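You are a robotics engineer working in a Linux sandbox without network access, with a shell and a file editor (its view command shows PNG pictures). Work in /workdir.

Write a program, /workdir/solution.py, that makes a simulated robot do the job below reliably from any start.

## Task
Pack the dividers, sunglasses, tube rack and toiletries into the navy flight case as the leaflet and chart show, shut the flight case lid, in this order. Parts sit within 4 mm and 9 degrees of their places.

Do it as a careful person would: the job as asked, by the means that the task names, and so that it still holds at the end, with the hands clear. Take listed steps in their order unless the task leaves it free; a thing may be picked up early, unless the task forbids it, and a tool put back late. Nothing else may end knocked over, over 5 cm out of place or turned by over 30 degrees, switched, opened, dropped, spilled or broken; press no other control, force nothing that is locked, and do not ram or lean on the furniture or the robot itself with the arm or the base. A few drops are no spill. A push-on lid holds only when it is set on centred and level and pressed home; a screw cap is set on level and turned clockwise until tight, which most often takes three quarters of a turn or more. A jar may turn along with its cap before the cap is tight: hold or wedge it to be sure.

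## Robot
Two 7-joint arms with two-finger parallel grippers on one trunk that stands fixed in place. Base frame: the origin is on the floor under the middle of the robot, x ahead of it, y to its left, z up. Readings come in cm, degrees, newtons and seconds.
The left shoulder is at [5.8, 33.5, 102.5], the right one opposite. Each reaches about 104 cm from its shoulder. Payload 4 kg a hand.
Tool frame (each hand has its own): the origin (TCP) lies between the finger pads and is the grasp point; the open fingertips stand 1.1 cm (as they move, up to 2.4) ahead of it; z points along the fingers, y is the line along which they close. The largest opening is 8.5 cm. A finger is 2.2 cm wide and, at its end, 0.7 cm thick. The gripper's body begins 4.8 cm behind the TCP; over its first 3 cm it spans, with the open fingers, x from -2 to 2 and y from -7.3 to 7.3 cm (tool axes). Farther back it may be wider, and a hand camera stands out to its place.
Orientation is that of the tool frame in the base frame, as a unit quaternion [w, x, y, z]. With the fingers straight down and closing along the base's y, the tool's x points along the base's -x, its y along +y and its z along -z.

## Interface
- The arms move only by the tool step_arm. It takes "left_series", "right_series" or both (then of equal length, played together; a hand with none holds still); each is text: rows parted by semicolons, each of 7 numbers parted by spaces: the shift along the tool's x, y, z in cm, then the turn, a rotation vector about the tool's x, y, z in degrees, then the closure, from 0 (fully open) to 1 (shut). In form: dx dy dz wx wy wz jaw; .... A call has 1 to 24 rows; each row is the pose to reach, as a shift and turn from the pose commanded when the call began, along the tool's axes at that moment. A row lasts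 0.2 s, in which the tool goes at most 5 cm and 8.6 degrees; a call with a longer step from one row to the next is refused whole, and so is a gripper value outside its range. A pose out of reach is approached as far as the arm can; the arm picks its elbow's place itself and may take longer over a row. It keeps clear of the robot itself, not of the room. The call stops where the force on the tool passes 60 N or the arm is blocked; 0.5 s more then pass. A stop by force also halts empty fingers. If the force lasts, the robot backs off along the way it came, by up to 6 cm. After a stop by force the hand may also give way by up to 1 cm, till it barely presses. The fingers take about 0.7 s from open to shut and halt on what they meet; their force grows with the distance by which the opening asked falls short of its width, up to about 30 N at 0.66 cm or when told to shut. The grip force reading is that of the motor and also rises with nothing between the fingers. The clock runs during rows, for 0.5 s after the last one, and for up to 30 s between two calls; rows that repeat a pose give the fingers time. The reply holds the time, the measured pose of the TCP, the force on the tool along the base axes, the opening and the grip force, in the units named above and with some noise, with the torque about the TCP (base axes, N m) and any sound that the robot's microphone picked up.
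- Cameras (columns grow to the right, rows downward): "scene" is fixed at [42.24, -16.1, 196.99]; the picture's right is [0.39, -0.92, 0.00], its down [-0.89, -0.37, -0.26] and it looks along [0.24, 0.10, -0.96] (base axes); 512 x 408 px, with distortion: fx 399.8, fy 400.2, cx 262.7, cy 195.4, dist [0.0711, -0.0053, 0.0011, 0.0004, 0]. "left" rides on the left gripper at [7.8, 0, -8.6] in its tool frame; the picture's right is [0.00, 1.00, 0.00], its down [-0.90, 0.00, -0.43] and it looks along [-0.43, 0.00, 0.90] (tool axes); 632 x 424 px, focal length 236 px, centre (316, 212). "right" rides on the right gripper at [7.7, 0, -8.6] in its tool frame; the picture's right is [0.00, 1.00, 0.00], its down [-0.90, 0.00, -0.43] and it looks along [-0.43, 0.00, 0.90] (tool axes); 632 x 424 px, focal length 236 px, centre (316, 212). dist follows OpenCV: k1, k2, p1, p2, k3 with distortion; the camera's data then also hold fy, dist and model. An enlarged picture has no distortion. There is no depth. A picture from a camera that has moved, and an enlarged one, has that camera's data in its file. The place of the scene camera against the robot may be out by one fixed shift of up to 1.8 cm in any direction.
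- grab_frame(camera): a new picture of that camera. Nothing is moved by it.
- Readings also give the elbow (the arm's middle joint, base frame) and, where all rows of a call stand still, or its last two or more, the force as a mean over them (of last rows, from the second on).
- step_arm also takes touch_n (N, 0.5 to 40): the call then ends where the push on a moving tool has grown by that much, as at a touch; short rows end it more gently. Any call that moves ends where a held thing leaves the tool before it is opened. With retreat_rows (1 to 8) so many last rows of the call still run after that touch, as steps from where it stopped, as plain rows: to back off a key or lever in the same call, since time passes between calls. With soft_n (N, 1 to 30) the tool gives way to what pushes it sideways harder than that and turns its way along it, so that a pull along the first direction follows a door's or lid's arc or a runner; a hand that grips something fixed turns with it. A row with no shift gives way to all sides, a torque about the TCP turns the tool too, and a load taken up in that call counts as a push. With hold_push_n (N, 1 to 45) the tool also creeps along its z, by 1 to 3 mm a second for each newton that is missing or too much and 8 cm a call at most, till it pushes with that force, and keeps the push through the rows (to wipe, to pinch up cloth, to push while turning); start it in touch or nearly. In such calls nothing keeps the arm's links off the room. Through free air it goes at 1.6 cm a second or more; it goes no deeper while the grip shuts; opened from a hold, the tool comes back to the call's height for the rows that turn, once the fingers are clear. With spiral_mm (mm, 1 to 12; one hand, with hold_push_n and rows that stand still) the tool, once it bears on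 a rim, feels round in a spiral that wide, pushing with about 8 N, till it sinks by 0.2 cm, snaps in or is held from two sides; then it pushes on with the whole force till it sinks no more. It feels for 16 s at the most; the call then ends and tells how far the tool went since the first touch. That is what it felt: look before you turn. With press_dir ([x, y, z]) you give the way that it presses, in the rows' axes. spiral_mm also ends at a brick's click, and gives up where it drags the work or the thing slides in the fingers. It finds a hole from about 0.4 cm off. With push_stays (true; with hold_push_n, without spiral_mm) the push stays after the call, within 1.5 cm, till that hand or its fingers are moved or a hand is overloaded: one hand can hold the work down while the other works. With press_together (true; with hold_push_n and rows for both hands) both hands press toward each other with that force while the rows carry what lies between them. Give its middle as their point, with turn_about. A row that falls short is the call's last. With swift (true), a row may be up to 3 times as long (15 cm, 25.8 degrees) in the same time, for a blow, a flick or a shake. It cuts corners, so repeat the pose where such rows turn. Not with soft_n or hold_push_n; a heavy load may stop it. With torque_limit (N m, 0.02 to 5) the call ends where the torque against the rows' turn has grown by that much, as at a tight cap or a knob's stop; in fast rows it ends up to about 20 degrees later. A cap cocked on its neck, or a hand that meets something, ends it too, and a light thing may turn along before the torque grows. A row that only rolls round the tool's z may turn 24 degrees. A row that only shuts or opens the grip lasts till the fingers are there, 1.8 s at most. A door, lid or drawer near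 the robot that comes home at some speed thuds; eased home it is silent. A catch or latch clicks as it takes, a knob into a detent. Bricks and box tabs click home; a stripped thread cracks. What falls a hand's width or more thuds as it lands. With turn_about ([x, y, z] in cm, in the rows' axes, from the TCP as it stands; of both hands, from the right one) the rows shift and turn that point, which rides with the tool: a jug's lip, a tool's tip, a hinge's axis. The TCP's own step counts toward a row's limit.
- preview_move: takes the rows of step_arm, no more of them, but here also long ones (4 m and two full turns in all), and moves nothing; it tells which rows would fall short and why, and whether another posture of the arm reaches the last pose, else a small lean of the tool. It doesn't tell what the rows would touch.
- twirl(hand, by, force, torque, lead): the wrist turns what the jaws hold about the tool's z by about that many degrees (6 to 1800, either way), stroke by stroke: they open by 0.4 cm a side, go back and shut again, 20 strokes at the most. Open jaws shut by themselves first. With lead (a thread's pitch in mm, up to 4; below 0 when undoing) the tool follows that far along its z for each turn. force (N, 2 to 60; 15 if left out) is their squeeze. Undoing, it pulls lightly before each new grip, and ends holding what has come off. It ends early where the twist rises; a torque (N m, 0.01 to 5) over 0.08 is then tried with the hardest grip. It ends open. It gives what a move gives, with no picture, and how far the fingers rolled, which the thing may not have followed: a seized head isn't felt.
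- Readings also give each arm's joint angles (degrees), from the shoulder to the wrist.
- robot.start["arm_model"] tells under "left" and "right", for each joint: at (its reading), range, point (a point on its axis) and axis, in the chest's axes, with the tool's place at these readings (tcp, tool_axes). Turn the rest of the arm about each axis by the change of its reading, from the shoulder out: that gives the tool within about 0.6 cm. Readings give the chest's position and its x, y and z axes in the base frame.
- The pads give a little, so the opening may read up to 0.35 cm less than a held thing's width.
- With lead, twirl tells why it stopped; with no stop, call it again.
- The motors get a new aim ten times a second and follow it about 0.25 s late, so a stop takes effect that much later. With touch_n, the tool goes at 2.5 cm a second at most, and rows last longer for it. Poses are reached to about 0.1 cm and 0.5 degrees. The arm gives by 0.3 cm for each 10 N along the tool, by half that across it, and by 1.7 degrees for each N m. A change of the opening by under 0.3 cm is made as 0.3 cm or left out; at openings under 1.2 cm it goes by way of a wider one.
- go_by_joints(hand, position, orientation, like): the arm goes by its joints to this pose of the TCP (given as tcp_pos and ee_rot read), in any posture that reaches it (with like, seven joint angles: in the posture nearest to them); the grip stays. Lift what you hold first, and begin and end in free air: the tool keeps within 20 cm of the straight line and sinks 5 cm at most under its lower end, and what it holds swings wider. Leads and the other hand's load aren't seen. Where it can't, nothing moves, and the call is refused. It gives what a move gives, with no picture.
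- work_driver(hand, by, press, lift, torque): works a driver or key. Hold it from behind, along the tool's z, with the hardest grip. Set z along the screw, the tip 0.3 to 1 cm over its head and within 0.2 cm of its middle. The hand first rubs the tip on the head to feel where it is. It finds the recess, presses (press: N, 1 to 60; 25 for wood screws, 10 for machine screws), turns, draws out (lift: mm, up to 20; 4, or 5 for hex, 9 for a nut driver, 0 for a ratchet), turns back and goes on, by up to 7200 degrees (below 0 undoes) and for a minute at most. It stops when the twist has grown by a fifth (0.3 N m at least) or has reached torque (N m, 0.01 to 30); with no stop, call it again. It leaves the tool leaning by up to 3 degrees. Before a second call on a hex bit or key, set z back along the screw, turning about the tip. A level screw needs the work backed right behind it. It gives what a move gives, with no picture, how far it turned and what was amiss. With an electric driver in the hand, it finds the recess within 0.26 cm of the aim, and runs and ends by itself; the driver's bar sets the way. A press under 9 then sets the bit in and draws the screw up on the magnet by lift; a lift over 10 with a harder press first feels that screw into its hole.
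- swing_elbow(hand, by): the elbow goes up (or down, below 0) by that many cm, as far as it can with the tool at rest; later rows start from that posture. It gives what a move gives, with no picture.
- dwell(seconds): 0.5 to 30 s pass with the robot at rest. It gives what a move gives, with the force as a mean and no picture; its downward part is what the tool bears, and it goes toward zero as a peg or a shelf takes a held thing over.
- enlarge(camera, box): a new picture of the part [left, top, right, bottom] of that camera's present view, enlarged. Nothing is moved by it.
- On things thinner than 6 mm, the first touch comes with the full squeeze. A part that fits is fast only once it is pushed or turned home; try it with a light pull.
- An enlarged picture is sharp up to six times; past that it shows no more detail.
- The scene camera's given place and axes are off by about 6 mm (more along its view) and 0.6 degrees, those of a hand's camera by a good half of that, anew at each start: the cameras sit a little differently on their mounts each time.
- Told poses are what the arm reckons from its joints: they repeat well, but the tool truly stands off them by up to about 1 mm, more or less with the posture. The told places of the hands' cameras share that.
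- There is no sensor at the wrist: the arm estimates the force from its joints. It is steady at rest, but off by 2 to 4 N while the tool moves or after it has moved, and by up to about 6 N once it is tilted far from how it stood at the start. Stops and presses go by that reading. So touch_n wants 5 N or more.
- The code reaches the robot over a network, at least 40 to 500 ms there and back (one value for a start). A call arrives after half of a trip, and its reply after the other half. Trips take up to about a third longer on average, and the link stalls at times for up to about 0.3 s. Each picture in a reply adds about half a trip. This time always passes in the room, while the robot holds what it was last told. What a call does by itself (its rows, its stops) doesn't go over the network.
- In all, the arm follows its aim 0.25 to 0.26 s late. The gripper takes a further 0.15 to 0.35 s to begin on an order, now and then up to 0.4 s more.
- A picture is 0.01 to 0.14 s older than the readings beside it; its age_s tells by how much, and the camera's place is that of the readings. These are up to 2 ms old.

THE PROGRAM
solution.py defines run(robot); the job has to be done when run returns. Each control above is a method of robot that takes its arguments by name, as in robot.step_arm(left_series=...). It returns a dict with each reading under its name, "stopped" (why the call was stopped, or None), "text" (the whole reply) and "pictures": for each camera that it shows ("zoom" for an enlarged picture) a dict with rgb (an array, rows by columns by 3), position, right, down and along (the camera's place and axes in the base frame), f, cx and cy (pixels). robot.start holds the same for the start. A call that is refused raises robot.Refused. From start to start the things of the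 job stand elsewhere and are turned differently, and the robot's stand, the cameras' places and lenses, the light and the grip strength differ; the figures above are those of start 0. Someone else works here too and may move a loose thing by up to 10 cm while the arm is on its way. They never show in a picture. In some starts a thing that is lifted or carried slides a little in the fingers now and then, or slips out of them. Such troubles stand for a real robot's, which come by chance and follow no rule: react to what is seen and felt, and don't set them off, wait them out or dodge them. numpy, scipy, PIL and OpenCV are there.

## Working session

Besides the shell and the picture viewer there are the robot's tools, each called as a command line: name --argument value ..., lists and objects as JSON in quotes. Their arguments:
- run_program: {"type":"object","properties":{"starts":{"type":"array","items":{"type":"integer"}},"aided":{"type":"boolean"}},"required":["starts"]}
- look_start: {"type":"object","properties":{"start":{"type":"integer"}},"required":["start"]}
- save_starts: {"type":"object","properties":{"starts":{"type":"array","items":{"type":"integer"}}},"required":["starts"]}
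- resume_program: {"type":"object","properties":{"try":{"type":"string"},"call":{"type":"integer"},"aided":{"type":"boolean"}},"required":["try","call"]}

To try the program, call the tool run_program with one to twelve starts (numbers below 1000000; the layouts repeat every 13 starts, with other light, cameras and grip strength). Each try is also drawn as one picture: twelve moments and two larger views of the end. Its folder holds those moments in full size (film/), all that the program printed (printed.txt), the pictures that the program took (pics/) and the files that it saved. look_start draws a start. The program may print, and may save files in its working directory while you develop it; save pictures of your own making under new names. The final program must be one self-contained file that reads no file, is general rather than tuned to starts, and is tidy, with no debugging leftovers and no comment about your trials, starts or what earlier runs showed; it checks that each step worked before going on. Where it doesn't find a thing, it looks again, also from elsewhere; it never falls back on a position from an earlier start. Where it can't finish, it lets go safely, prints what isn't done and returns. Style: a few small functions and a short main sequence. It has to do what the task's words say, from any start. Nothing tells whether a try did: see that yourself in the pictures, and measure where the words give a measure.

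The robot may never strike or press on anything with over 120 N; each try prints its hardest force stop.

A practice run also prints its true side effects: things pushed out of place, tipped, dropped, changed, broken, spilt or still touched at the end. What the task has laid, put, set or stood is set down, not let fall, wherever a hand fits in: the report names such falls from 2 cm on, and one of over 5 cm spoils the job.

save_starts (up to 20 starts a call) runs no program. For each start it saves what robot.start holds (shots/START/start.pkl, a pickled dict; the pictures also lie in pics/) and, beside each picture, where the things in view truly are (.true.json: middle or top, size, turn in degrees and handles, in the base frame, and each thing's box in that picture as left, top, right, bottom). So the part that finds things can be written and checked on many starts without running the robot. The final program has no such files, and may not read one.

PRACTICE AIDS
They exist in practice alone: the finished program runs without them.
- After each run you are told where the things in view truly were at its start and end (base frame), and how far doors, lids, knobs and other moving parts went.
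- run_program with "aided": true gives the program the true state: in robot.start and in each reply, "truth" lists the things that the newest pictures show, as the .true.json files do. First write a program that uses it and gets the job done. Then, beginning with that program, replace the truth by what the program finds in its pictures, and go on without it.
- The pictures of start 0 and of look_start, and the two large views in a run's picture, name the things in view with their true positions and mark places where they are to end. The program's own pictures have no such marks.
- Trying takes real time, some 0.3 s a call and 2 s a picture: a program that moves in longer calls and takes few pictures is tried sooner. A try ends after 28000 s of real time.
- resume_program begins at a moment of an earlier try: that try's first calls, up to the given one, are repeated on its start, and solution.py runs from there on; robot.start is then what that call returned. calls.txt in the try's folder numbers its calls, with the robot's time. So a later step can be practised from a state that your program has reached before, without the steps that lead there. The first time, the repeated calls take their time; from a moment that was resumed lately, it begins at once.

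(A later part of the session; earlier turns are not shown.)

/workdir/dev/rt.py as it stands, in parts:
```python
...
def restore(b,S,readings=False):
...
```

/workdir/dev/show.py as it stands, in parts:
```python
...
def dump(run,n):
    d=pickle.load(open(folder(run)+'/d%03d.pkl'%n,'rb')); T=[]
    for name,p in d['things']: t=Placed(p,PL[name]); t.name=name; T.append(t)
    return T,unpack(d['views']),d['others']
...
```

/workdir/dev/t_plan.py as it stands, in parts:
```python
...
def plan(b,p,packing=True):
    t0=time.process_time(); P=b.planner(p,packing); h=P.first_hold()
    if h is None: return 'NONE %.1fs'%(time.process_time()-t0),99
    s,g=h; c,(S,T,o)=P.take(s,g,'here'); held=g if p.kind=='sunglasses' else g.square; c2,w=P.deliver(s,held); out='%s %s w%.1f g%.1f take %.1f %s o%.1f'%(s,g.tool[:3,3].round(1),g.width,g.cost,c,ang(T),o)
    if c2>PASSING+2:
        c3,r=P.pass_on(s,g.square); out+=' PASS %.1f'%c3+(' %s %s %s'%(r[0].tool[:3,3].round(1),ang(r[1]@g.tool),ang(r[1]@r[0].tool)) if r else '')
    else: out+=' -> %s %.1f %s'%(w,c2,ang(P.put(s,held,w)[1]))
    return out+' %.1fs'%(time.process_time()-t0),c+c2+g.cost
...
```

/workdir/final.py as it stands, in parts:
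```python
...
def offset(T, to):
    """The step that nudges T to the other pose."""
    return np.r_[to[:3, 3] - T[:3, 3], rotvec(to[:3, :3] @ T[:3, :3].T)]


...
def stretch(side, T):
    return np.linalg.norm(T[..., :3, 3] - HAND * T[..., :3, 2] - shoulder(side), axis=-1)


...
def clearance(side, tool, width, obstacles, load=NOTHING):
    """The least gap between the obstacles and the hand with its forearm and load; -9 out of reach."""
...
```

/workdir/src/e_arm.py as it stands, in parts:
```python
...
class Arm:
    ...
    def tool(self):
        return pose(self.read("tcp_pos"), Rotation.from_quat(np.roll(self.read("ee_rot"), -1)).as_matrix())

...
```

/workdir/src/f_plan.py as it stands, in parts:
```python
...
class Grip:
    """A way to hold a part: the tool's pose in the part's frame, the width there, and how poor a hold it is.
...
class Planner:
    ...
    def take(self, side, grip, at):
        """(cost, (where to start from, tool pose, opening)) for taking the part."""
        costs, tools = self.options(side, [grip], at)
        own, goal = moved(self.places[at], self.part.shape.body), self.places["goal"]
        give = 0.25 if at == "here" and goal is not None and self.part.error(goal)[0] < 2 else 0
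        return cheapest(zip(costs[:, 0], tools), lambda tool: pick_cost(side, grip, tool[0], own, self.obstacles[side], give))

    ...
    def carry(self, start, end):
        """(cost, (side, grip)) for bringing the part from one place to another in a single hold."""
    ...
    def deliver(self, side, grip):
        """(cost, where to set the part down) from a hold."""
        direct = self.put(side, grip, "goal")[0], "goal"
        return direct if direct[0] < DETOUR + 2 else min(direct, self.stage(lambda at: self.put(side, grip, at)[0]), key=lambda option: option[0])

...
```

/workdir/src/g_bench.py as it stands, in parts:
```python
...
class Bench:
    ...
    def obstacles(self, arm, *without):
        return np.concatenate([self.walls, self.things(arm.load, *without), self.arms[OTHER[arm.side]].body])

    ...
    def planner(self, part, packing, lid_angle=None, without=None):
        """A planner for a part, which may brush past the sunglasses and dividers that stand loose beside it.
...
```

run_program --starts '[55,49,51,41,43,45,46,47,48,50]'

```text
start 55: the program ran to its end; ended at 1321 s after 843 calls; force stops 0; side effects: none; picture: runs/021_start55/film.png
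truly, at the start (base frame, cm): tan divider middle [49.1, 22.8, 75.5], turned -90.0 degrees; tan divider middle [59.8, 29.7, 76.1], turned -92.0 degrees; tan divider middle [65.0, 29.5, 76.1], turned -92.0 degrees; folded white sunglasses middle [75.4, 29.1, 77.1], turned -92.0 degrees; folded green sunglasses middle [70.2, 29.3, 77.1], turned -92.0 degrees; folded yellow sunglasses middle [85.2, 26.5, 75.7], turned -86.0 degrees; cream tube rack middle [94.6, -3.1, 76.0], turned 51.0 degrees; sun cream tube middle [59.6, -30.0, 78.4], turned 112.0 degrees; night cream tube middle [58.4, -38.8, 78.1], turned 80.0 degrees; foot cream tube middle [78.7, -36.8, 78.4], turned -23.0 degrees; face wash tube middle [52.2, -35.2, 78.1], turned -19.0 degrees; hand gel bottle middle [63.1, -35.8, 77.7], turned -175.0 degrees; perfume roller middle [65.7, -29.7, 77.6], turned 74.0 degrees; lip balm stick middle [78.6, -28.9, 77.2], turned -60.0 degrees; eye drop bottle middle [53.9, -26.2, 77.0], turned 72.0 degrees; mint tin middle [75.3, -17.8, 75.3], turned -32.0 degrees
truly, at the end (base frame, cm): tan divider middle [74.2, 5.2, 76.0], turned -89.0 degrees; tan divider middle [67.0, 5.2, 76.0], turned 91.0 degrees; tan divider middle [70.6, 5.2, 76.0], turned -90.0 degrees; folded white sunglasses middle [76.1, 5.3, 77.0], turned -89.0 degrees; folded green sunglasses middle [72.6, 5.2, 77.0], turned -89.0 degrees; folded yellow sunglasses middle [68.9, 5.0, 77.0], turned -90.0 degrees; sun cream tube middle [74.7, -5.3, 78.8], turned -88.0 degrees; night cream tube middle [74.8, -10.9, 78.5], turned 90.0 degrees; foot cream tube middle [70.3, -5.4, 78.8], turned 91.0 degrees; face wash tube middle [70.4, -11.0, 78.5], turned 92.0 degrees; hand gel bottle middle [65.9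, -5.5, 78.2], turned -38.0 degrees; perfume roller middle [66.0, -11.1, 78.1], turned -1.0 degrees; lip balm stick middle [61.3, -5.5, 77.7], turned 32.0 degrees; eye drop bottle middle [61.5, -11.2, 77.5], turned -69.0 degrees; mint tin middle [61.9, 10.3, 75.8], turned -75.0 degrees; earplug pot middle [61.9, 5.1, 76.0], turned 111.0 degrees
All is packed and the lid is shut. caught 0 real 1131 cpu 92 MB 261

start 49: the program ran to its end; ended at 1959 s after 1149 calls; force stops 0; side effects: none; picture: runs/021_start49/film.png
truly, at the start (base frame, cm): tan divider middle [52.1, 30.5, 76.1], turned 61.0 degrees; tan divider middle [60.2, 27.0, 76.1], turned -90.0 degrees; tan divider middle [54.8, 8.9, 75.5], turned 90.0 degrees; folded white sunglasses middle [71.8, 41.4, 76.5], turned -12.0 degrees; folded green sunglasses middle [70.3, 24.4, 77.1], turned 95.0 degrees; folded yellow sunglasses middle [89.9, 22.1, 76.5], turned 55.0 degrees; cream tube rack middle [73.7, -24.6, 76.0], turned -90.0 degrees; sun cream tube middle [68.5, -42.3, 78.4], turned 26.0 degrees; night cream tube middle [55.9, -32.2, 78.1], turned 52.0 degrees; foot cream tube middle [66.4, -48.8, 78.4], turned -140.0 degrees; face wash tube middle [84.7, -40.0, 78.1], turned -136.0 degrees; hand gel bottle middle [85.5, -47.2, 77.7], turned -166.0 degrees; perfume roller middle [72.3, -50.3, 77.6], turned 46.0 degrees; eye drop bottle middle [58.9, -27.0, 77.0], turned -164.0 degrees; mint tin middle [75.4, -36.7, 75.3], turned -5.0 degrees; earplug pot middle [57.3, -39.0, 75.5], turned 125.0 degrees
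truly, at the end (base frame, cm): tan divider middle [73.5, 5.2, 76.0], turned 92.0 degrees; tan divider middle [69.9, 5.0, 76.0], turned -88.0 degrees; tan divider middle [66.3, 4.8, 76.0], turned -88.0 degrees; folded white sunglasses middle [75.4, 5.2, 77.0], turned -88.0 degrees; folded green sunglasses middle [71.8, 5.0, 77.0], turned -88.0 degrees; folded yellow sunglasses middle [68.2, 5.0, 77.0], turned -88.0 degrees; cream tube rack middle [67.7, -8.4, 76.5], turned -88.0 degrees; sun cream tube middle [74.3, -5.4, 78.8], turned 93.0 degrees; night cream tube middle [74.5, -11.0, 78.5], turned 91.0 degrees; foot cream tube middle [69.9, -5.6, 78.8], turned 91.0 degrees; face wash tube middle [70.1, -11.1, 78.5], turned -87.0 degrees; hand gel bottle middle [65.5, -5.7, 78.2], turned -173.0 degrees; perfume roller middle [65.7, -11.3, 78.1], turned -123.0 degrees; eye drop bottle middle [61.2, -11.4, 77.5], turned 164.0 degrees; mint tin middle [60.9, 9.9, 75.8], turned 93.0 degrees; earplug pot middle [61.2, 4.7, 76.0], turned -92.0 degrees
Looking again: the mint tin cannot be set down in its place. All is packed and the lid is shut. caught 8 real 1704 cpu 126 MB 258

start 51: the program ran to its end; ended at 1518 s after 864 calls; force stops 0; side effects: none; picture: runs/021_start51/film.png
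truly, at the start (base frame, cm): tan divider middle [55.3, 20.4, 76.1], turned -79.0 degrees; tan divider middle [60.4, 21.4, 76.1], turned -79.0 degrees; tan divider middle [66.2, 18.7, 76.1], turned 101.0 degrees; folded white sunglasses middle [75.7, 24.4, 77.1], turned -79.0 degrees; folded green sunglasses middle [73.1, 18.9, 77.1], turned -77.0 degrees; folded yellow sunglasses middle [87.6, 27.6, 75.4], turned 61.0 degrees; cream tube rack middle [72.8, -28.6, 76.0], turned -88.0 degrees; sun cream tube middle [63.0, -51.0, 78.4], turned 60.0 degrees; night cream tube middle [53.2, -27.4, 78.1], turned 179.0 degrees; foot cream tube middle [76.8, -52.3, 78.4], turned -153.0 degrees; face wash tube middle [92.2, -18.2, 78.1], turned -57.0 degrees; hand gel bottle middle [50.5, -37.7, 77.7], turned -3.0 degrees; perfume roller middle [58.6, -28.8, 77.6], turned -167.0 degrees; lip balm stick middle [65.0, -38.8, 77.2], turned 40.0 degrees; eye drop bottle middle [63.8, -45.0, 77.0], turned 175.0 degrees; mint tin middle [77.2, -42.4, 75.3], turned -55.0 degrees
truly, at the end (base frame, cm): tan divider middle [74.3, 0.2, 76.0], turned 90.0 degrees; tan divider middle [67.1, 0.2, 76.0], turned -90.0 degrees; tan divider middle [70.7, 0.2, 76.0], turned -90.0 degrees; folded white sunglasses middle [76.2, 0.4, 77.0], turned -90.0 degrees; folded green sunglasses middle [72.8, 0.3, 77.0], turned -89.0 degrees; folded yellow sunglasses middle [68.9, 0.2, 77.0], turned -90.0 degrees; cream tube rack middle [68.2, -13.0, 76.5], turned -90.0 degrees; sun cream tube middle [74.9, -10.1, 78.8], turned 86.0 degrees; night cream tube middle [74.9, -15.9, 78.5], turned 90.0 degrees; foot cream tube middle [70.5, -10.2, 78.8], turned -90.0 degrees; hand gel bottle middle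 [66.0, -10.3, 78.2], turned -46.0 degrees; perfume roller middle [66.1, -15.8, 78.1], turned 7.0 degrees; lip balm stick middle [61.6, -10.1, 77.7], turned -111.0 degrees; eye drop bottle middle [61.7, -15.8, 77.5], turned 15.0 degrees; mint tin middle [62.0, 5.4, 75.8], turned 97.0 degrees; earplug pot middle [62.0, 0.1, 76.0], turned -43.0 degrees
All is packed and the lid is shut. caught 0 real 1173 cpu 89 MB 254

start 41: the program ran to its end; ended at 3933 s after 2383 calls; force stops 0; side effects: none; picture: runs/021_start41/film.png
truly, at the start (base frame, cm): tan divider middle [60.5, 41.4, 76.1], turned -90.0 degrees; tan divider middle [65.7, 41.4, 76.1], turned -90.0 degrees; tan divider middle [55.8, 44.1, 75.5], turned -94.0 degrees; folded white sunglasses middle [71.6, 45.4, 77.1], turned -95.0 degrees; folded green sunglasses middle [76.1, 41.4, 77.1], turned -90.0 degrees; folded yellow sunglasses middle [90.1, 38.9, 76.9], turned 132.0 degrees; cream tube rack middle [78.0, -7.2, 76.0], turned -90.0 degrees; sun cream tube middle [74.6, -25.3, 78.4], turned -78.0 degrees; night cream tube middle [71.3, -35.6, 78.1], turned 1.0 degrees; foot cream tube middle [91.3, -10.3, 78.4], turned 43.0 degrees; face wash tube middle [66.1, -20.1, 78.1], turned 16.0 degrees; hand gel bottle middle [85.3, -25.0, 77.7], turned 52.0 degrees; perfume roller middle [64.6, -4.4, 77.6], turned -162.0 degrees; lip balm stick middle [58.2, -3.0, 77.2], turned -30.0 degrees; eye drop bottle middle [59.0, 20.6, 77.0], turned 159.0 degrees; mint tin middle [58.7, -9.6, 75.3], turned -33.0 degrees
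truly, at the end (base frame, cm): tan divider middle [75.9, 20.2, 76.0], turned -90.0 degrees; tan divider middle [72.3, 20.3, 76.0], turned -90.0 degrees; tan divider middle [79.5, 20.3, 76.0], turned -90.0 degrees; folded white sunglasses middle [81.5, 20.3, 77.0], turned -90.0 degrees; folded green sunglasses middle [77.9, 20.3, 77.0], turned -90.0 degrees; folded yellow sunglasses middle [74.3, 20.2, 77.0], turned -90.0 degrees; cream tube rack middle [73.4, 6.8, 76.5], turned -90.0 degrees; sun cream tube middle [80.1, 9.7, 78.8], turned -92.0 degrees; night cream tube middle [80.1, 4.1, 78.5], turned 88.0 degrees; foot cream tube middle [75.7, 9.7, 78.8], turned 91.0 degrees; face wash tube middle [75.7, 4.0, 78.5], turned 90.0 degrees; hand gel bottle middle [71.3, 9.6, 78.2], turned 79.0 degrees; perfume roller middle [71.3, 3.9, 78.1], turned 178.0 degrees; lip balm stick middle [66.8, 9.7, 77.7], turned 143.0 degrees; eye drop bottle middle [66.8, 4.1, 77.5], turned -27.0 degrees; mint tin middle [67.4, 18.5, 79.1], turned -55.0 degrees
Looking again: the divider does not come to sit in its place. Looking again: the divider does not come to sit in its place. Looking again: the divider does not come to sit in its place. Looking again: the white sunglasses is not where it was. Looking again: the hand gel slipped out of the fingers. Looking again: the mint tin slipped out of the fingers. Looking again: the mint tin is not to be seen. Looking again: the mint tin is not to be seen. Looking again: the mint tin is not to be seen. Looking again: the mint tin is not to be seen. Looking again: the mint tin is not to be seen. Looking again: the mint tin is not to be seen. Not done: packing the mint tin, shutting the lid. caught 4 real 2761 cpu 292 MB 278

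start 43: the program ran to its end; ended at 1927 s after 1068 calls; force stops 0; side effects: none; picture: runs/021_start43/film.png
truly, at the start (base frame, cm): tan divider middle [50.9, 26.8, 75.9], turned -103.0 degrees; tan divider middle [91.0, 37.1, 75.5], turned 99.0 degrees; tan divider middle [65.2, 34.7, 76.1], turned -87.0 degrees; folded white sunglasses middle [75.6, 35.2, 77.1], turned -87.0 degrees; folded green sunglasses middle [70.4, 34.9, 77.1], turned -87.0 degrees; folded yellow sunglasses middle [87.4, 31.0, 75.0], turned -80.0 degrees; cream tube rack middle [73.6, -11.0, 76.0], turned -84.0 degrees; sun cream tube middle [49.8, -32.7, 78.4], turned 61.0 degrees; night cream tube middle [74.2, -21.4, 78.1], turned -9.0 degrees; foot cream tube middle [55.2, -8.0, 78.4], turned -91.0 degrees; face wash tube middle [70.5, -33.9, 78.1], turned 1.0 degrees; hand gel bottle middle [52.9, 4.9, 77.7], turned -69.0 degrees; perfume roller middle [56.8, -15.6, 77.6], turned 90.0 degrees; lip balm stick middle [63.2, -42.0, 77.2], turned -1.0 degrees; eye drop bottle middle [78.4, -29.6, 77.0], turned 123.0 degrees; mint tin middle [56.8, -32.0, 75.3], turned -101.0 degrees
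truly, at the end (base frame, cm): tan divider middle [66.9, 15.2, 76.0], turned 90.0 degrees; tan divider middle [74.1, 15.3, 76.0], turned 90.0 degrees; tan divider middle [70.5, 15.2, 76.0], turned 90.0 degrees; folded white sunglasses middle [76.0, 15.2, 77.0], turned -89.0 degrees; folded green sunglasses middle [72.4, 15.2, 77.0], turned -90.0 degrees; folded yellow sunglasses middle [68.8, 15.0, 77.0], turned -89.0 degrees; cream tube rack middle [68.1, 1.8, 76.5], turned -90.0 degrees; sun cream tube middle [74.7, 4.7, 78.8], turned 89.0 degrees; night cream tube middle [74.8, -1.0, 78.5], turned 89.0 degrees; foot cream tube middle [70.3, 4.6, 78.8], turned 90.0 degrees; face wash tube middle [70.4, -1.1, 78.5], turned 91.0 degrees; hand gel bottle middle [65.9, 4.5, 78.2], turned 20.0 degrees; perfume roller middle [66.0, -1.1, 78.1], turned 46.0 degrees; lip balm stick middle [61.4, 4.5, 77.7], turned -31.0 degrees; eye drop bottle middle [61.5, -1.0, 77.5], turned -82.0 degrees; mint tin middle [61.9, 20.3, 75.8], turned 125.0 degrees
Looking again: the night cream slipped out of the fingers. Looking again: the hand gel slipped out of the fingers. All is packed and the lid is shut. caught 0 real 1448 cpu 150 MB 259

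start 45: the program ran to its end; ended at 2411 s after 1391 calls; force stops 0; side effects: sun cream on the floor; picture: runs/021_start45/film.png
truly, at the start (base frame, cm): tan divider middle [54.5, 11.1, 75.5], turned -85.0 degrees; tan divider middle [53.2, 43.7, 75.5], turned 51.0 degrees; tan divider middle [65.9, 33.2, 76.1], turned -98.0 degrees; folded white sunglasses middle [76.2, 31.8, 77.1], turned -98.0 degrees; folded green sunglasses middle [72.5, 31.8, 77.1], turned -97.0 degrees; folded yellow sunglasses middle [85.4, 36.0, 76.9], turned -59.0 degrees; cream tube rack middle [71.0, -17.7, 76.0], turned -90.0 degrees; sun cream tube middle [61.1, -34.9, 78.4], turned 51.0 degrees; night cream tube middle [52.5, -3.7, 78.1], turned 58.0 degrees; foot cream tube middle [83.7, -18.1, 78.4], turned -77.0 degrees; face wash tube middle [82.4, -38.5, 78.1], turned -58.0 degrees; hand gel bottle middle [69.8, -41.2, 77.7], turned -85.0 degrees; perfume roller middle [70.6, -28.2, 77.6], turned 115.0 degrees; lip balm stick middle [66.5, -34.5, 77.2], turned -36.0 degrees; eye drop bottle middle [90.3, -45.1, 77.0], turned 61.0 degrees; mint tin middle [56.7, -22.5, 75.3], turned -131.0 degrees
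truly, at the end (base frame, cm): tan divider middle [67.4, 10.2, 76.0], turned -91.0 degrees; tan divider middle [71.1, 10.1, 76.0], turned -90.0 degrees; tan divider middle [74.7, 10.2, 76.0], turned -90.0 degrees; folded white sunglasses middle [76.6, 10.1, 77.0], turned -90.0 degrees; folded green sunglasses middle [72.8, 10.1, 77.0], turned -89.0 degrees; folded yellow sunglasses middle [69.5, 10.2, 77.0], turned -89.0 degrees; cream tube rack middle [68.4, -3.1, 76.5], turned 90.0 degrees; sun cream tube middle [11.3, -54.0, 1.0], turned 152.0 degrees; night cream tube middle [52.5, -3.7, 78.1], turned 58.0 degrees; foot cream tube middle [83.7, -18.1, 78.4], turned -77.0 degrees; face wash tube middle [82.4, -38.5, 78.1], turned -58.0 degrees; hand gel bottle middle [69.8, -41.2, 77.7], turned -85.0 degrees; perfume roller middle [70.6, -28.2, 77.6], turned 115.0 degrees; lip balm stick middle [66.5, -34.5, 77.2], turned -36.0 degrees; eye drop bottle middle [90.3, -45.1, 77.0], turned 61.0 degrees; mint tin middle [57.6, -21.7, 75.3], turned -126.0 degrees
Looking again: the sun cream slipped out of the fingers. Looking again: the right arm was stopped on its way. Looking again: the sun cream is not to be seen. Looking again: the sun cream is not to be seen. Looking again: the sun cream is not to be seen. Looking again: the sun cream is not to be seen. Looking again: the sun cream is not to be seen. Looking again: the sun cream is not to be seen. Looking again: the sun cream is not to be seen. Looking again: the sun cream is not to be seen. Looking again: the sun cream is not to be seen. Looking again: the sun cream is not to be seen. Not done: packing the sun cream, packing the night cream, packing the foot cream, packing the face wash, packing the hand gel, packing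 the perfume, packing the lip balm, packing the eye drops, packing the plug, packing the earplug pot, packing the mint tin, shutting the lid. caught 0 real 1892 cpu 363 MB 260

start 46: the program ran to its end; ended at 1639 s after 1053 calls; force stops 0; side effects: none; picture: runs/021_start46/film.png
truly, at the start (base frame, cm): tan divider middle [52.0, 37.7, 76.0], turned 59.0 degrees; tan divider middle [71.3, 23.4, 75.5], turned -180.0 degrees; tan divider middle [65.8, 35.1, 76.1], turned -87.0 degrees; folded white sunglasses middle [76.1, 35.7, 77.1], turned -87.0 degrees; folded green sunglasses middle [70.9, 35.4, 77.1], turned -87.0 degrees; folded yellow sunglasses middle [87.7, 40.7, 75.4], turned 59.0 degrees; cream tube rack middle [71.1, -15.6, 76.0], turned -87.0 degrees; sun cream tube middle [68.4, -46.4, 78.4], turned -135.0 degrees; night cream tube middle [67.7, -27.2, 78.1], turned 162.0 degrees; foot cream tube middle [69.5, -35.1, 78.4], turned 133.0 degrees; face wash tube middle [83.8, -24.8, 78.1], turned 16.0 degrees; hand gel bottle middle [60.6, -26.6, 77.7], turned -23.0 degrees; perfume roller middle [58.6, -33.1, 77.6], turned 83.0 degrees; lip balm stick middle [74.8, -37.2, 77.2], turned 18.0 degrees; eye drop bottle middle [55.1, -25.5, 77.0], turned -110.0 degrees; mint tin middle [55.4, -16.6, 75.3], turned 61.0 degrees
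truly, at the end (base frame, cm): tan divider middle [70.6, 10.2, 76.0], turned 90.0 degrees; tan divider middle [74.2, 10.3, 76.0], turned 90.0 degrees; tan divider middle [67.0, 10.3, 76.0], turned 90.0 degrees; folded white sunglasses middle [76.1, 10.3, 77.0], turned -89.0 degrees; folded green sunglasses middle [72.4, 10.2, 77.0], turned -90.0 degrees; folded yellow sunglasses middle [68.8, 10.1, 77.0], turned -90.0 degrees; cream tube rack middle [68.1, -3.1, 76.5], turned 90.0 degrees; sun cream tube middle [74.7, -0.3, 78.8], turned -91.0 degrees; night cream tube middle [74.6, -5.9, 78.5], turned 90.0 degrees; foot cream tube middle [70.3, -0.4, 78.8], turned -90.0 degrees; face wash tube middle [70.3, -6.0, 78.5], turned 91.0 degrees; hand gel bottle middle [65.9, -0.2, 78.2], turned 134.0 degrees; perfume roller middle [66.0, -5.8, 78.1], turned 50.0 degrees; lip balm stick middle [61.4, -0.1, 77.7], turned 34.0 degrees; eye drop bottle middle [61.5, -5.9, 77.5], turned 14.0 degrees; mint tin middle [61.9, 15.4, 75.8], turned 106.0 degrees
Looking again: the earplug pot slipped out of the fingers. Looking again: the lid is not where it was led. All is packed and the lid is shut. caught 1 real 1318 cpu 111 MB 256

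start 47: the program ran to its end; ended at 2676 s after 1237 calls; force stops 0; side effects: none; picture: runs/021_start47/film.png
truly, at the start (base frame, cm): tan divider middle [53.9, 28.3, 76.1], turned -91.0 degrees; tan divider middle [59.1, 28.2, 76.1], turned -91.0 degrees; tan divider middle [57.6, 16.9, 75.5], turned 3.0 degrees; folded white sunglasses middle [87.0, 24.6, 76.5], turned -111.0 degrees; folded green sunglasses middle [69.4, 28.0, 77.1], turned -91.0 degrees; folded yellow sunglasses middle [76.4, 33.5, 77.1], turned -92.0 degrees; cream tube rack middle [73.9, -21.4, 76.0], turned -92.0 degrees; sun cream tube middle [61.5, -41.9, 78.4], turned -147.0 degrees; night cream tube middle [70.5, -44.4, 78.1], turned -61.0 degrees; foot cream tube middle [86.7, -30.9, 78.4], turned -78.0 degrees; face wash tube middle [71.7, -52.2, 78.1], turned 85.0 degrees; hand gel bottle middle [52.1, -15.5, 77.7], turned -25.0 degrees; perfume roller middle [85.5, -38.4, 77.6], turned 157.0 degrees; lip balm stick middle [63.9, -48.8, 77.2], turned 114.0 degrees; eye drop bottle middle [53.9, -5.9, 77.0], turned -117.0 degrees; mint tin middle [56.5, -28.1, 75.3], turned -98.0 degrees
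truly, at the end (base frame, cm): tan divider middle [17.1, 4.3, 5.1], turned -61.0 degrees; tan divider middle [59.1, 28.2, 76.1], turned -91.0 degrees; tan divider middle [74.8, 5.1, 76.0], turned -90.0 degrees; folded white sunglasses middle [87.0, 24.6, 76.5], turned -111.0 degrees; folded green sunglasses middle [69.4, 28.0, 77.1], turned -91.0 degrees; folded yellow sunglasses middle [76.4, 33.5, 77.1], turned -92.0 degrees; cream tube rack middle [73.9, -21.4, 76.0], turned -92.0 degrees; sun cream tube middle [61.5, -41.9, 78.4], turned -147.0 degrees; night cream tube middle [70.5, -44.4, 78.1], turned -61.0 degrees; foot cream tube middle [86.7, -30.9, 78.4], turned -78.0 degrees; face wash tube middle [71.7, -52.2, 78.1], turned 85.0 degrees; hand gel bottle middle [52.1, -15.5, 77.7], turned -25.0 degrees; perfume roller middle [85.5, -38.4, 77.6], turned 157.0 degrees; lip balm stick middle [63.9, -48.8, 77.2], turned 114.0 degrees; eye drop bottle middle [53.9, -5.9, 77.0], turned -117.0 degrees; mint tin middle [56.5, -28.1, 75.3], turned -98.0 degrees
Looking again: the divider slipped out of the fingers. Looking again: the divider is not to be seen. Looking again: the divider is not to be seen. Looking again: the divider is not to be seen. Looking again: the divider is not to be seen. Looking again: the divider is not to be seen. Looking again: the divider is not to be seen. Looking again: the divider is not to be seen. Looking again: the divider is not to be seen. Looking again: the divider is not to be seen. Looking again: the divider is not to be seen. Looking again: the divider is not to be seen. Not done: packing the divider, packing the divider, packing the white sunglasses, packing the green sunglasses, packing the yellow sunglasses, packing the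 tube rack, packing the sun cream, packing the night cream, packing the foot cream, packing the face wash, packing the hand gel, packing the perfume, packing the lip balm, packing the eye drops, packing the plug, packing the earplug pot, packing the mint tin, shutting the lid. caught 0 real 2185 cpu 485 MB 254

start 48: the program ran to its end; ended at 2264 s after 1142 calls; force stops 0; side effects: none; picture: runs/021_start48/film.png
truly, at the start (base frame, cm): tan divider middle [55.0, 32.0, 76.1], turned -90.0 degrees; tan divider middle [60.1, 39.6, 76.1], turned 90.0 degrees; tan divider middle [51.1, 28.4, 75.5], turned -93.0 degrees; folded white sunglasses middle [76.2, 27.2, 77.1], turned -83.0 degrees; folded green sunglasses middle [73.1, 41.6, 76.8], turned 133.0 degrees; folded yellow sunglasses middle [88.7, 25.8, 76.5], turned -95.0 degrees; cream tube rack middle [71.5, -18.5, 76.0], turned 99.0 degrees; sun cream tube middle [54.0, -13.7, 78.4], turned 126.0 degrees; night cream tube middle [69.5, -28.6, 78.1], turned 82.0 degrees; foot cream tube middle [68.8, -34.6, 78.4], turned 107.0 degrees; face wash tube middle [73.9, -35.3, 78.1], turned 122.0 degrees; hand gel bottle middle [83.6, -39.2, 77.7], turned -4.0 degrees; perfume roller middle [64.6, -40.7, 77.6], turned -2.0 degrees; lip balm stick middle [90.3, -17.4, 77.2], turned 0.0 degrees; eye drop bottle middle [52.8, -41.6, 77.0], turned -69.0 degrees; mint tin middle [54.5, -24.5, 75.3], turned -105.0 degrees
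truly, at the end (base frame, cm): tan divider middle [74.2, 10.2, 76.0], turned -90.0 degrees; tan divider middle [70.6, 10.2, 76.0], turned 90.0 degrees; tan divider middle [55.7, 10.8, 74.5], turned -95.0 degrees; folded white sunglasses middle [76.2, 27.2, 77.1], turned -83.0 degrees; folded green sunglasses middle [73.1, 41.6, 76.8], turned 133.0 degrees; folded yellow sunglasses middle [88.7, 25.8, 76.5], turned -95.0 degrees; cream tube rack middle [71.5, -18.5, 76.0], turned 99.0 degrees; sun cream tube middle [54.0, -13.7, 78.4], turned 126.0 degrees; night cream tube middle [69.5, -28.6, 78.1], turned 82.0 degrees; foot cream tube middle [68.8, -34.6, 78.4], turned 107.0 degrees; face wash tube middle [73.9, -35.3, 78.1], turned 122.0 degrees; hand gel bottle middle [83.6, -39.2, 77.7], turned -4.0 degrees; perfume roller middle [64.6, -40.7, 77.6], turned -2.0 degrees; lip balm stick middle [90.3, -17.4, 77.2], turned 0.0 degrees; eye drop bottle middle [52.8, -41.6, 77.0], turned -69.0 degrees; mint tin middle [54.5, -24.5, 75.3], turned -105.0 degrees
Looking again: the divider slipped out of the fingers. Looking again: no hand gets at the divider. Looking again: no hand gets at the divider. Looking again: no hand gets at the divider. Looking again: no hand gets at the divider. Looking again: no hand gets at the divider. Looking again: no hand gets at the divider. Looking again: no hand gets at the divider. Looking again: no hand gets at the divider. Looking again: no hand gets at the divider. Looking again: no hand gets at the divider. Looking again: no hand gets at the divider. Not done: packing the divider, packing the white sunglasses, packing the green sunglasses, packing the yellow sunglasses, packing the tube rack, packing the sun cream, packing the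 night cream, packing the foot cream, packing the face wash, packing the hand gel, packing the perfume, packing the lip balm, packing the eye drops, packing the plug, packing the earplug pot, packing the mint tin, shutting the lid. caught 0 real 2325 cpu 884 MB 235

start 50: the program ran to its end; ended at 2503 s after 1492 calls; force stops 0; side effects: none; picture: runs/021_start50/film.png
truly, at the start (base frame, cm): tan divider middle [56.0, 41.0, 76.1], turned -91.0 degrees; tan divider middle [51.0, 41.6, 75.5], turned 96.0 degrees; tan divider middle [66.4, 40.9, 76.1], turned -91.0 degrees; folded white sunglasses middle [76.8, 40.8, 77.1], turned -91.0 degrees; folded green sunglasses middle [72.1, 43.3, 77.1], turned -97.0 degrees; folded yellow sunglasses middle [82.0, 40.7, 77.1], turned -91.0 degrees; cream tube rack middle [82.1, -13.3, 76.0], turned 92.0 degrees; sun cream tube middle [83.9, -25.3, 78.4], turned 52.0 degrees; night cream tube middle [71.1, -34.9, 78.1], turned -83.0 degrees; foot cream tube middle [77.3, -33.8, 78.4], turned -63.0 degrees; face wash tube middle [55.4, -20.3, 78.1], turned -133.0 degrees; hand gel bottle middle [64.4, -12.7, 77.7], turned 171.0 degrees; perfume roller middle [66.3, -22.9, 77.6], turned 28.0 degrees; lip balm stick middle [71.7, -28.9, 77.2], turned 137.0 degrees; eye drop bottle middle [66.0, -28.4, 77.0], turned 104.0 degrees; mint tin middle [52.9, -8.8, 75.3], turned 78.0 degrees
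truly, at the end (base frame, cm): tan divider middle [70.6, 15.2, 76.0], turned -90.0 degrees; tan divider middle [74.2, 15.2, 76.0], turned 90.0 degrees; tan divider middle [66.9, 15.2, 76.0], turned 90.0 degrees; folded white sunglasses middle [76.1, 15.3, 77.0], turned -90.0 degrees; folded green sunglasses middle [72.5, 15.2, 77.0], turned -90.0 degrees; folded yellow sunglasses middle [69.0, 15.3, 77.0], turned -89.0 degrees; cream tube rack middle [68.1, 1.8, 76.5], turned 90.0 degrees; sun cream tube middle [74.8, 4.6, 78.8], turned 90.0 degrees; night cream tube middle [74.8, -1.0, 78.5], turned 92.0 degrees; foot cream tube middle [70.4, 4.6, 78.8], turned 92.0 degrees; face wash tube middle [70.4, -1.1, 78.5], turned -89.0 degrees; hand gel bottle middle [65.9, 4.6, 78.2], turned -52.0 degrees; perfume roller middle [65.9, -1.0, 78.1], turned -145.0 degrees; lip balm stick middle [60.6, 1.3, 77.2], turned -169.0 degrees; eye drop bottle middle [66.0, -28.4, 77.0], turned 104.0 degrees; mint tin middle [52.9, -8.8, 75.3], turned 78.0 degrees
Looking again: the lip balm slipped out of the fingers. Looking again: no hand gets at the lip balm. Looking again: no hand gets at the lip balm. Looking again: no hand gets at the lip balm. Looking again: no hand gets at the lip balm. Looking again: no hand gets at the lip balm. Looking again: no hand gets at the lip balm. Looking again: no hand gets at the lip balm. Looking again: no hand gets at the lip balm. Looking again: no hand gets at the lip balm. Looking again: no hand gets at the lip balm. Looking again: no hand gets at the lip balm. Not done: packing the lip balm, packing the eye drops, packing the plug, packing the earplug pot, packing the mint tin, shutting the lid. caught 0 real 2018 cpu 340 MB 254
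```

```bash
cd /workdir/runs; grep -h -A1 "^DROP" 021_*/log.txt | grep DROP | tr '\n' ';'; echo; grep -c MISSED 021_*/log.txt | tr '\n' ' '; echo; echo == 45; L=$(grep -n "^sun cream" 021_start45/log.txt | head -1 | cut -d: -f1); sed -n "$L,+32p" 021_start45/log.txt | grep -v "review" | cut -c1-170; echo == 41; grep -v "review\|  measure\|   stop\|^refine\|^lid\|missing" 021_start41/log.txt | sed -n 1,32p | cut -c1-150
```

```text
DROP hand gel [ 82.4 -16.4  85.1];DROP mint tin [66.8 12.6 85.9];DROP night cream [ 73.  -20.5  85. ];DROP hand gel [62.2  4.3 85.8];DROP night cream [ 66.1 -24.1  83.8];DROP earplug pot [ 91.2 -14.   80.8];DROP divider [ 55.6   6.5 102.3];DROP divider [55.3 10.1 88.6];DROP lip balm [61.4  4.7 94.2];
021_start41/log.txt:1 021_start43/log.txt:1 021_start45/log.txt:0 021_start46/log.txt:0 021_start47/log.txt:0 021_start48/log.txt:0 021_start49/log.txt:0 021_start50/log.txt:0 021_start51/log.txt:0 021_start55/log.txt:0 
== 45
sun cream right at [ 61.09 -34.76  78.28] grip [0.89 0.   8.37] 1.2 0.0 t34 h51 r-128 cost 0.49 4.7
  confirm 0.66 [0.07 0.08] #45@521
  gripped 1.41 of 1.2 26.5 [-1.8 -0.7  1.1]
   stop stopped in row 6 (right hand): the held thing left the tool; the commanded pose is now the measured one
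Looking again: the sun cream slipped out of the fingers.
   stop stopped (right hand): the held thing left the tool; the commanded pose is now the measured one
Looking again: the right arm was stopped on its way.
refine 0.6 [68.01  5.03 73.88]
lid 0.51 99.79 #47@789
  found mint tin 1 0.42 [ 57.62 -21.67  75.27] [-0.  0.  1.]
missing ['sun cream']
Looking again: the sun cream is not to be seen.
refine 0.6 [68.    5.03 73.87]
lid 0.49 99.76 #49@933
missing ['sun cream']
lid to 54.0 right 38 1.42
== 41
divider left at [55.83 44.09 75.42] grip [-0.43  0.    4.09] 1.1 0.0 t15 h-93 r-94 cost 0.1 3.4
  confirm 0.66 [0.05 0.66] #3@205
  gripped 1.08 of 1.1 36.8 [ 1.7 -0.5  1.4]
  put t15 h-2 r0 stage [63.18 58.04 77.97] gap 1.44 reach 55.39
  down [ 0.05 -0.03  0.18] [ 0.3 -1.8  3.1]
  confirm 0.73 [0.1  0.04] #7@237
divider left at [63.62 57.88 75.37] grip [-0.43  0.    4.09] 1.1 0.0 t15 h0 r0 cost 0.1 3.4
  confirm 0.71 [0.03 0.45] #8@242
  gripped 1.08 of 1.1 37.6 [ 2.5 -1.9  1.1]
  put t16 h-7 r0 stage [63.11 58.08 77.96] gap 1.39 reach 55.5
  down [0.05 0.03 0.18] [-0.2 -0.2  2.8]
  confirm 0.74 [0.09 0.1 ] #12@266
divider left at [63.59 57.97 75.36] grip [-0.43  0.    4.09] 1.1 0.0 t16 h0 r0 cost 0.1 3.4
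  confirm 0.71 [0.04 0.51] #13@271
  gripped 1.08 of 1.1 37.1 [-0.1 -0.5  2. ]
  put t16 h-7 r0 stage [63.14 58.08 77.99] gap 1.42 reach 55.46
  down [-0.01  0.01  0.2 ] [ 1.6 -0.4  4.2]
  confirm 0.74 [0.14 0.19] #17@296
divider left at [63.53 57.88 75.35] grip [-0.43  0.    4.09] 1.1 0.0 t16 h0 r0 cost 0.1 3.4
  confirm 0.73 [0.04 0.5 ] #18@301
  gripped 1.08 of 1.1 36.8 [-1.  -1.8  1.5]
  put t16 h-8 r0 stage [63.16 58.09 78.  ] gap 1.43 reach 55.64
  down [0.04 0.05 0.17] [ 2.1 -1.1  5. ]
  confirm 0.75 [0.08 0.26] #22@325
divider left at [63.61 57.98 75.37] grip [-0.43  0.    4.09] 1.1 0.0 t15 h0 r0 cost 0.1 3.4
  confirm 0.71 [0.03 0.48] #23@331
  gripped 1.12 of 1.1 36.8 [ 0.9 -2.2  1.8]
  put t16 h-8 r0 stage [63.18 58.09 77.99] gap 1.42 reach 55.56
  down [0.04 0.05 0.2 ] [-0.7 -2.4  4.2]
  confirm 0.73 [0.08 0.04] #27@355
divider left at [63.62 57.97 75.37] grip [-0.43  0.    4.09] 1.1 0.0 t15 h0 r0 cost 0.1 3.4
  confirm 0.71 [0.03 0.56] #28@360
```

```bash
cd /workdir/dev; export OMP_NUM_THREADS=1 OPENBLAS_NUM_THREADS=1; cat > t_x.py <<'E'
from t_rand import *
b=at('021_41',8); p=b.parts[0]; P=b.planner(p,True); c,(s,g)=P.carry('here','goal'); print(c,s,g.tool[:3,3],P.take(s,g,'here')[0],P.put(s,g,'goal')[0],ang(P.put(s,g,'goal')[1]),stretch(s,P.put(s,g,'goal')[1]),clearance(s,P.put(s,g,'goal')[1],1.7,P.obstacles[s]))
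print(plan(b,p))
b=at('021_41',9); p=b.parts[0]; P=b.planner(p,True); a=b.arms['left']; restore(b,b.dump['state'],True); G=Grip(inv(inv(a.tool)@p.pose),1.1); print(offset(g.tool,G.tool),P.put(s,G,'goal')[0],P.deliver(s,G))
E
python t_x.py; grep -v "review\|  measure\|   stop\|^refine\|^lid\|missing" ../runs/021_start41/log.txt | grep -A42 "come to sit" | tail -38 | cut -c1-150; awk '$2>519 && $2<560' ../runs/021_start45/calls.txt | tr '\n' ';'
```

```text
5.308680385572822 left [-0.43  0.    4.09] 0.10274937772996955 5.205931007842853 t16 h-83 r-90 72.35169984572961 0.8801692012856209
('left [-0.4  0.   4.1] w1.1 g0.0 take 0.1 t16 h1 r0 o3.4 -> goal 5.2 t16 h-83 r-90 0.0s', np.float64(5.308680385572822))
[-0.06  0.08  0.02 -2.26  0.07  0.02] inf (np.float64(9.411777598199924), 8)
  down [ 0.03 -0.03  0.33] [0.4 0.5 5.7]
  confirm 0.7 [0.1  1.05] #103@1253
divider left at [ 58.51 -20.88  75.41] grip [-0.43  0.    4.09] 1.1 0.0 t16 h-88 r-90 cost 0.56 2.1
  confirm 0.76 [0.06 0.48] #104@1258
  gripped 1.12 of 1.1 37.2 [ 2.  -1.1  1.4]
  put t16 h-83 r-90 ease 0.0 gap 0.91 reach 72.42
  down [-0.08  0.01  1.11] [ 2.3 -0.3  1.8]
  CAUGHT [-0.08  0.01  0.91 -0.22 -0.15  0.05]
  put t16 h-82 r-90 ease 0.0 gap 0.84 reach 72.31
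  down [-0.03  0.02  0.19] [ 1.3 -0.5  3.5]
  confirm 0.82 [0.13 0.53] #112@1311
  is off by [0.09 0.29]
divider left at [60.62 41.43 75.89] grip [-0.22  0.    4.13] 1.1 0.0 t7 h-81 r-90 cost 0.03 3.4
  confirm 0.69 [0.14 0.9 ] #113@1320
  gripped 1.12 of 1.1 36.8 [ 1.1 -1.3  0.1]
  put t8 h-80 r-90 ease -0.0 gap 0.87 reach 69.65
  down [-0.08 -0.01  0.22] [-4.8 -0.3  3.9]
  confirm 0.78 [0.12 1.51] #118@1353
  is off by [0.07 0.31]
divider left at [65.77 41.35 75.96] grip [0.   0.   4.15] 1.1 0.0 t0 h17 r-90 cost 0.14 4.6
  confirm 0.69 [0.08 0.13] #119@1359
  gripped 1.08 of 1.1 37.0 [-0.5  0.2  0.1]
  put t1 h10 r-90 ease -0.0 gap 0.84 reach 66.99
  down [-0.01 -0.    0.18] [-0.5 -1.2  3.9]
  confirm 0.73 [0.04 1.5 ] #124@1391
  is off by [0.09 0.59]
white sunglasses left at [71.61 45.3  77.02] grip [ 3.2  -0.34  6.05] 2.05 3.1 t12 h-4 r-95 cost 0.46 3.5
  confirm 0.7 [0.07 0.24] #125@1402
  gripped 0.69 of 2.05 36.2 [-1.7  0.8  7. ]
  MISSED [-0.23  0.08  0.44]
white sunglasses left at [71.64 45.36 77.04] grip [ 0.   -0.34  5.65] 2.05 1.5 t12 h-5 r-95 cost 1.18 3.0
  confirm 0.32 [ 0.46 10.18] #126@1423
Looking again: the white sunglasses is not where it was.
  found white sunglasses 1 0.64 [72.43 45.33 77.11] [-0.    0.1   0.99]
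  found green sunglasses 1 0.63 [76.76 41.27 76.98] [-0.    0.03  1.  ]
white sunglasses left at [72.43 45.33 77.11] grip [ 0.   -0.34  5.65] 2.05 1.5 t17 h-3 r-94 cost 0.88 3.5
  confirm 0.71 [0.04 0.34] #129@1600
   way round 0.71 0.71 [0. 0.]
327 520.3 s dwell;328 521.7 s step_arm;329 521.8 s enlarge;330 522.0 s enlarge;331 523.0 s step_arm;332 527.2 s step_arm;333 528.6 s step_arm;334 530.3 s step_arm;335 534.0 s go_by_joints;336 537.4 s go_by_joints;337 540.8 s go_by_joints;338 544.2 s go_by_joints;339 545.9 s dwell;340 549.2 s go_by_joints;341 552.6 s go_by_joints;342 555.8 s go_by_joints;343 559.1 s go_by_joints;
```

```bash
cd /workdir; grep -B4 -m1 "MISSED" runs/021_start41/log.txt | cut -c1-140;  grep -B4 -A2 -m1 "MISSED" runs/021_start43/log.txt | cut -c1-140; cat > solution.py <<'E'
import cv2, numpy as np
def run(robot):
    def show(t,r): print(t,r['time'],r['right_tcp_pos'],r['right_width'],r['right_gripper_force'],r['right_wrist_force'],r.get('stopped'))
    show('start',robot.start); print(robot.start['text'][:300])
    ims=[]
    for k in range(3):
        r=robot.dwell(seconds=1.0); show('dwell',r)
        ims.append(robot.enlarge(camera='right',box=[166,150,466,351])['pictures']['zoom']['rgb'])
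    ims.append(robot.enlarge(camera='left',box=[200,70,432,226])['pictures']['zoom']['rgb'])
    cv2.imwrite('/workdir/v/a.png',np.hstack([cv2.resize(i,(450,300)) for i in ims])[...,::-1])
E
```

```text
  is off by [0.09 0.59]
white sunglasses left at [71.61 45.3  77.02] grip [ 3.2  -0.34  6.05] 2.05 3.1 t12 h-4 r-95 cost 0.46 3.5
  confirm 0.7 [0.07 0.24] #125@1402
  gripped 0.69 of 2.05 36.2 [-1.7  0.8  7. ]
  MISSED [-0.23  0.08  0.44]
yellow sunglasses left at [87.44 31.04 74.95] grip [-4.02 -1.49  2.22] 5.0 2.71 t35 h-54 r-56 cost 3.5 8.5
  confirm 0.72 [0.06 1.94] #33@484
   stop stopped in row 18 (left hand): the force on the tool changed by as much as was asked; the commanded pose now l
   stop stopped in row 7 (left hand): the force on the tool changed by as much as was asked; the commanded pose now li
  MISSED [-0.23  0.39  0.64]
yellow sunglasses left at [87.4  31.05 74.91] grip [ 2.76 -1.49  2.22] 5.0 2.71 t34 h-56 r-54 cost 4.19 8.5
  confirm 0.68 [0.07 0.69] #34@507
```

resume_program --try "021_start45" --call 334

```text
start 45: the program ran to its end; ended at 536 s after 7 calls; force stops 0; side effects: sun cream is still touched; picture: runs/022_start45/film.png
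truly, at the start (base frame, cm): tan divider middle [54.5, 11.1, 75.5], turned -85.0 degrees; tan divider middle [53.2, 43.7, 75.5], turned 51.0 degrees; tan divider middle [65.9, 33.2, 76.1], turned -98.0 degrees; folded white sunglasses middle [76.2, 31.8, 77.1], turned -98.0 degrees; folded green sunglasses middle [72.5, 31.8, 77.1], turned -97.0 degrees; folded yellow sunglasses middle [85.4, 36.0, 76.9], turned -59.0 degrees; cream tube rack middle [71.0, -17.7, 76.0], turned -90.0 degrees; sun cream tube middle [61.1, -34.9, 78.4], turned 51.0 degrees; night cream tube middle [52.5, -3.7, 78.1], turned 58.0 degrees; foot cream tube middle [83.7, -18.1, 78.4], turned -77.0 degrees; face wash tube middle [82.4, -38.5, 78.1], turned -58.0 degrees; hand gel bottle middle [69.8, -41.2, 77.7], turned -85.0 degrees; perfume roller middle [70.6, -28.2, 77.6], turned 115.0 degrees; lip balm stick middle [66.5, -34.5, 77.2], turned -36.0 degrees; eye drop bottle middle [90.3, -45.1, 77.0], turned 61.0 degrees; mint tin middle [56.7, -22.5, 75.3], turned -131.0 degrees
truly, at the end (base frame, cm): tan divider middle [67.0, 10.2, 76.0], turned -90.0 degrees; tan divider middle [70.6, 10.2, 76.0], turned -90.0 degrees; tan divider middle [74.2, 10.3, 76.0], turned -90.0 degrees; folded white sunglasses middle [76.1, 10.2, 77.0], turned -90.0 degrees; folded green sunglasses middle [72.4, 10.2, 77.0], turned -89.0 degrees; folded yellow sunglasses middle [69.1, 10.3, 77.0], turned -89.0 degrees; cream tube rack middle [68.1, -3.1, 76.5], turned 90.0 degrees; sun cream tube middle [60.9, -34.9, 78.7], turned 52.0 degrees; night cream tube middle [52.5, -3.7, 78.1], turned 58.0 degrees; foot cream tube middle [83.7, -18.1, 78.4], turned -77.0 degrees; face wash tube middle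 [82.4, -38.5, 78.1], turned -58.0 degrees; hand gel bottle middle [69.8, -41.2, 77.7], turned -85.0 degrees; perfume roller middle [70.6, -28.2, 77.6], turned 115.0 degrees; lip balm stick middle [66.5, -34.5, 77.2], turned -36.0 degrees; eye drop bottle middle [90.3, -45.1, 77.0], turned 61.0 degrees; mint tin middle [56.7, -22.5, 75.3], turned -131.0 degrees
start 530.3 [60.55, -35.54, 85.31] 0.19 19.3 [-0.2, -1.0, -1.8] stopped in row 6 (right hand): the held thing left the tool; the commanded pose is now the measured one
time: 530.3
left_tcp_pos: [45.99, 37.02, 102.03]
left_ee_rot: [0.195, 0.803, -0.377, 0.418]
left_wrist_force: [-0.9, -1.2, 0.6]
left_moment: [0.34, -0.06, 0.07]
left_width: 0.0
left_gripper_force: 21.1
left_joint angles: [-87.3, 27.6, -57.4, 119.2, -44.5, 48.3, 116.0]
left_elbow: [6.09, 52.08, 139.9
dwell 531.9 [60.54, -35.51, 85.29] 0.19 19.4 [-0.4, -0.9, -1.8] None
dwell 533.7 [60.54, -35.51, 85.29] 0.19 19.1 [-0.3, -0.8, -1.8] None
dwell 535.5 [60.54, -35.51, 85.29] 0.19 19.5 [-0.4, -1.0, -1.8] None
```

View /workdir/v/a.png

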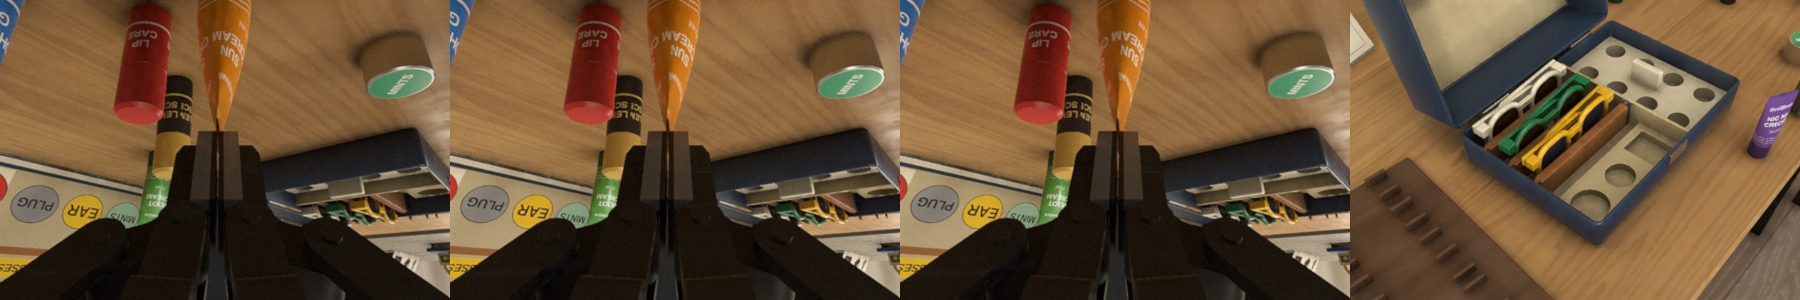

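```bash
cd /workdir; for f in runs/0[12]*/log.txt; do grep -B3 "left the tool" $f | grep -v "^--" | cut -c1-90 | sed "s/^/${f:5:11} /" ; done | grep -v "confirm\|Looking\|stop.*left the tool; the" | grep "gripped\|put\|hand over\|measure" | awk '{k=$1} {print}' | tail -0; for f in runs/0[12]*/log.txt; do awk -v f=${f:5:11} '/ (left|right) at /{n=$1" "$2} /^DROP/{d=1} /left the tool/{ if(!d) print f, n, "|", substr(p,1,50), "|", substr($0,9,28)} /^Looking/{d=0} {p=$0}' $f; done
```

```text
020_start36 foot cream |   put t7 h88 r90 ease 0.0 gap 1.16 reach 69.18 | stopped (right hand): the he
020_start39 face wash |   put t34 h88 r-89 ease 0.0 gap 1.16 reach 64.43 | stopped (right hand): the he
020_start39 plug right |   put t9 h86 r89 ease -0.0 gap 0.07 reach 64.82 | stopped (right hand): the he
020_start42 white sunglasses |   put t8 h3 r-89 ease 1.2 gap 0.56 reach 71.27 | stopped (left hand): the hel
021_start45 sun cream |   gripped 1.41 of 1.2 26.5 [-1.8 -0.7  1.1] | stopped in row 6 (right hand
021_start45 sun cream | Looking again: the sun cream slipped out of the fi | stopped (right hand): the he
```

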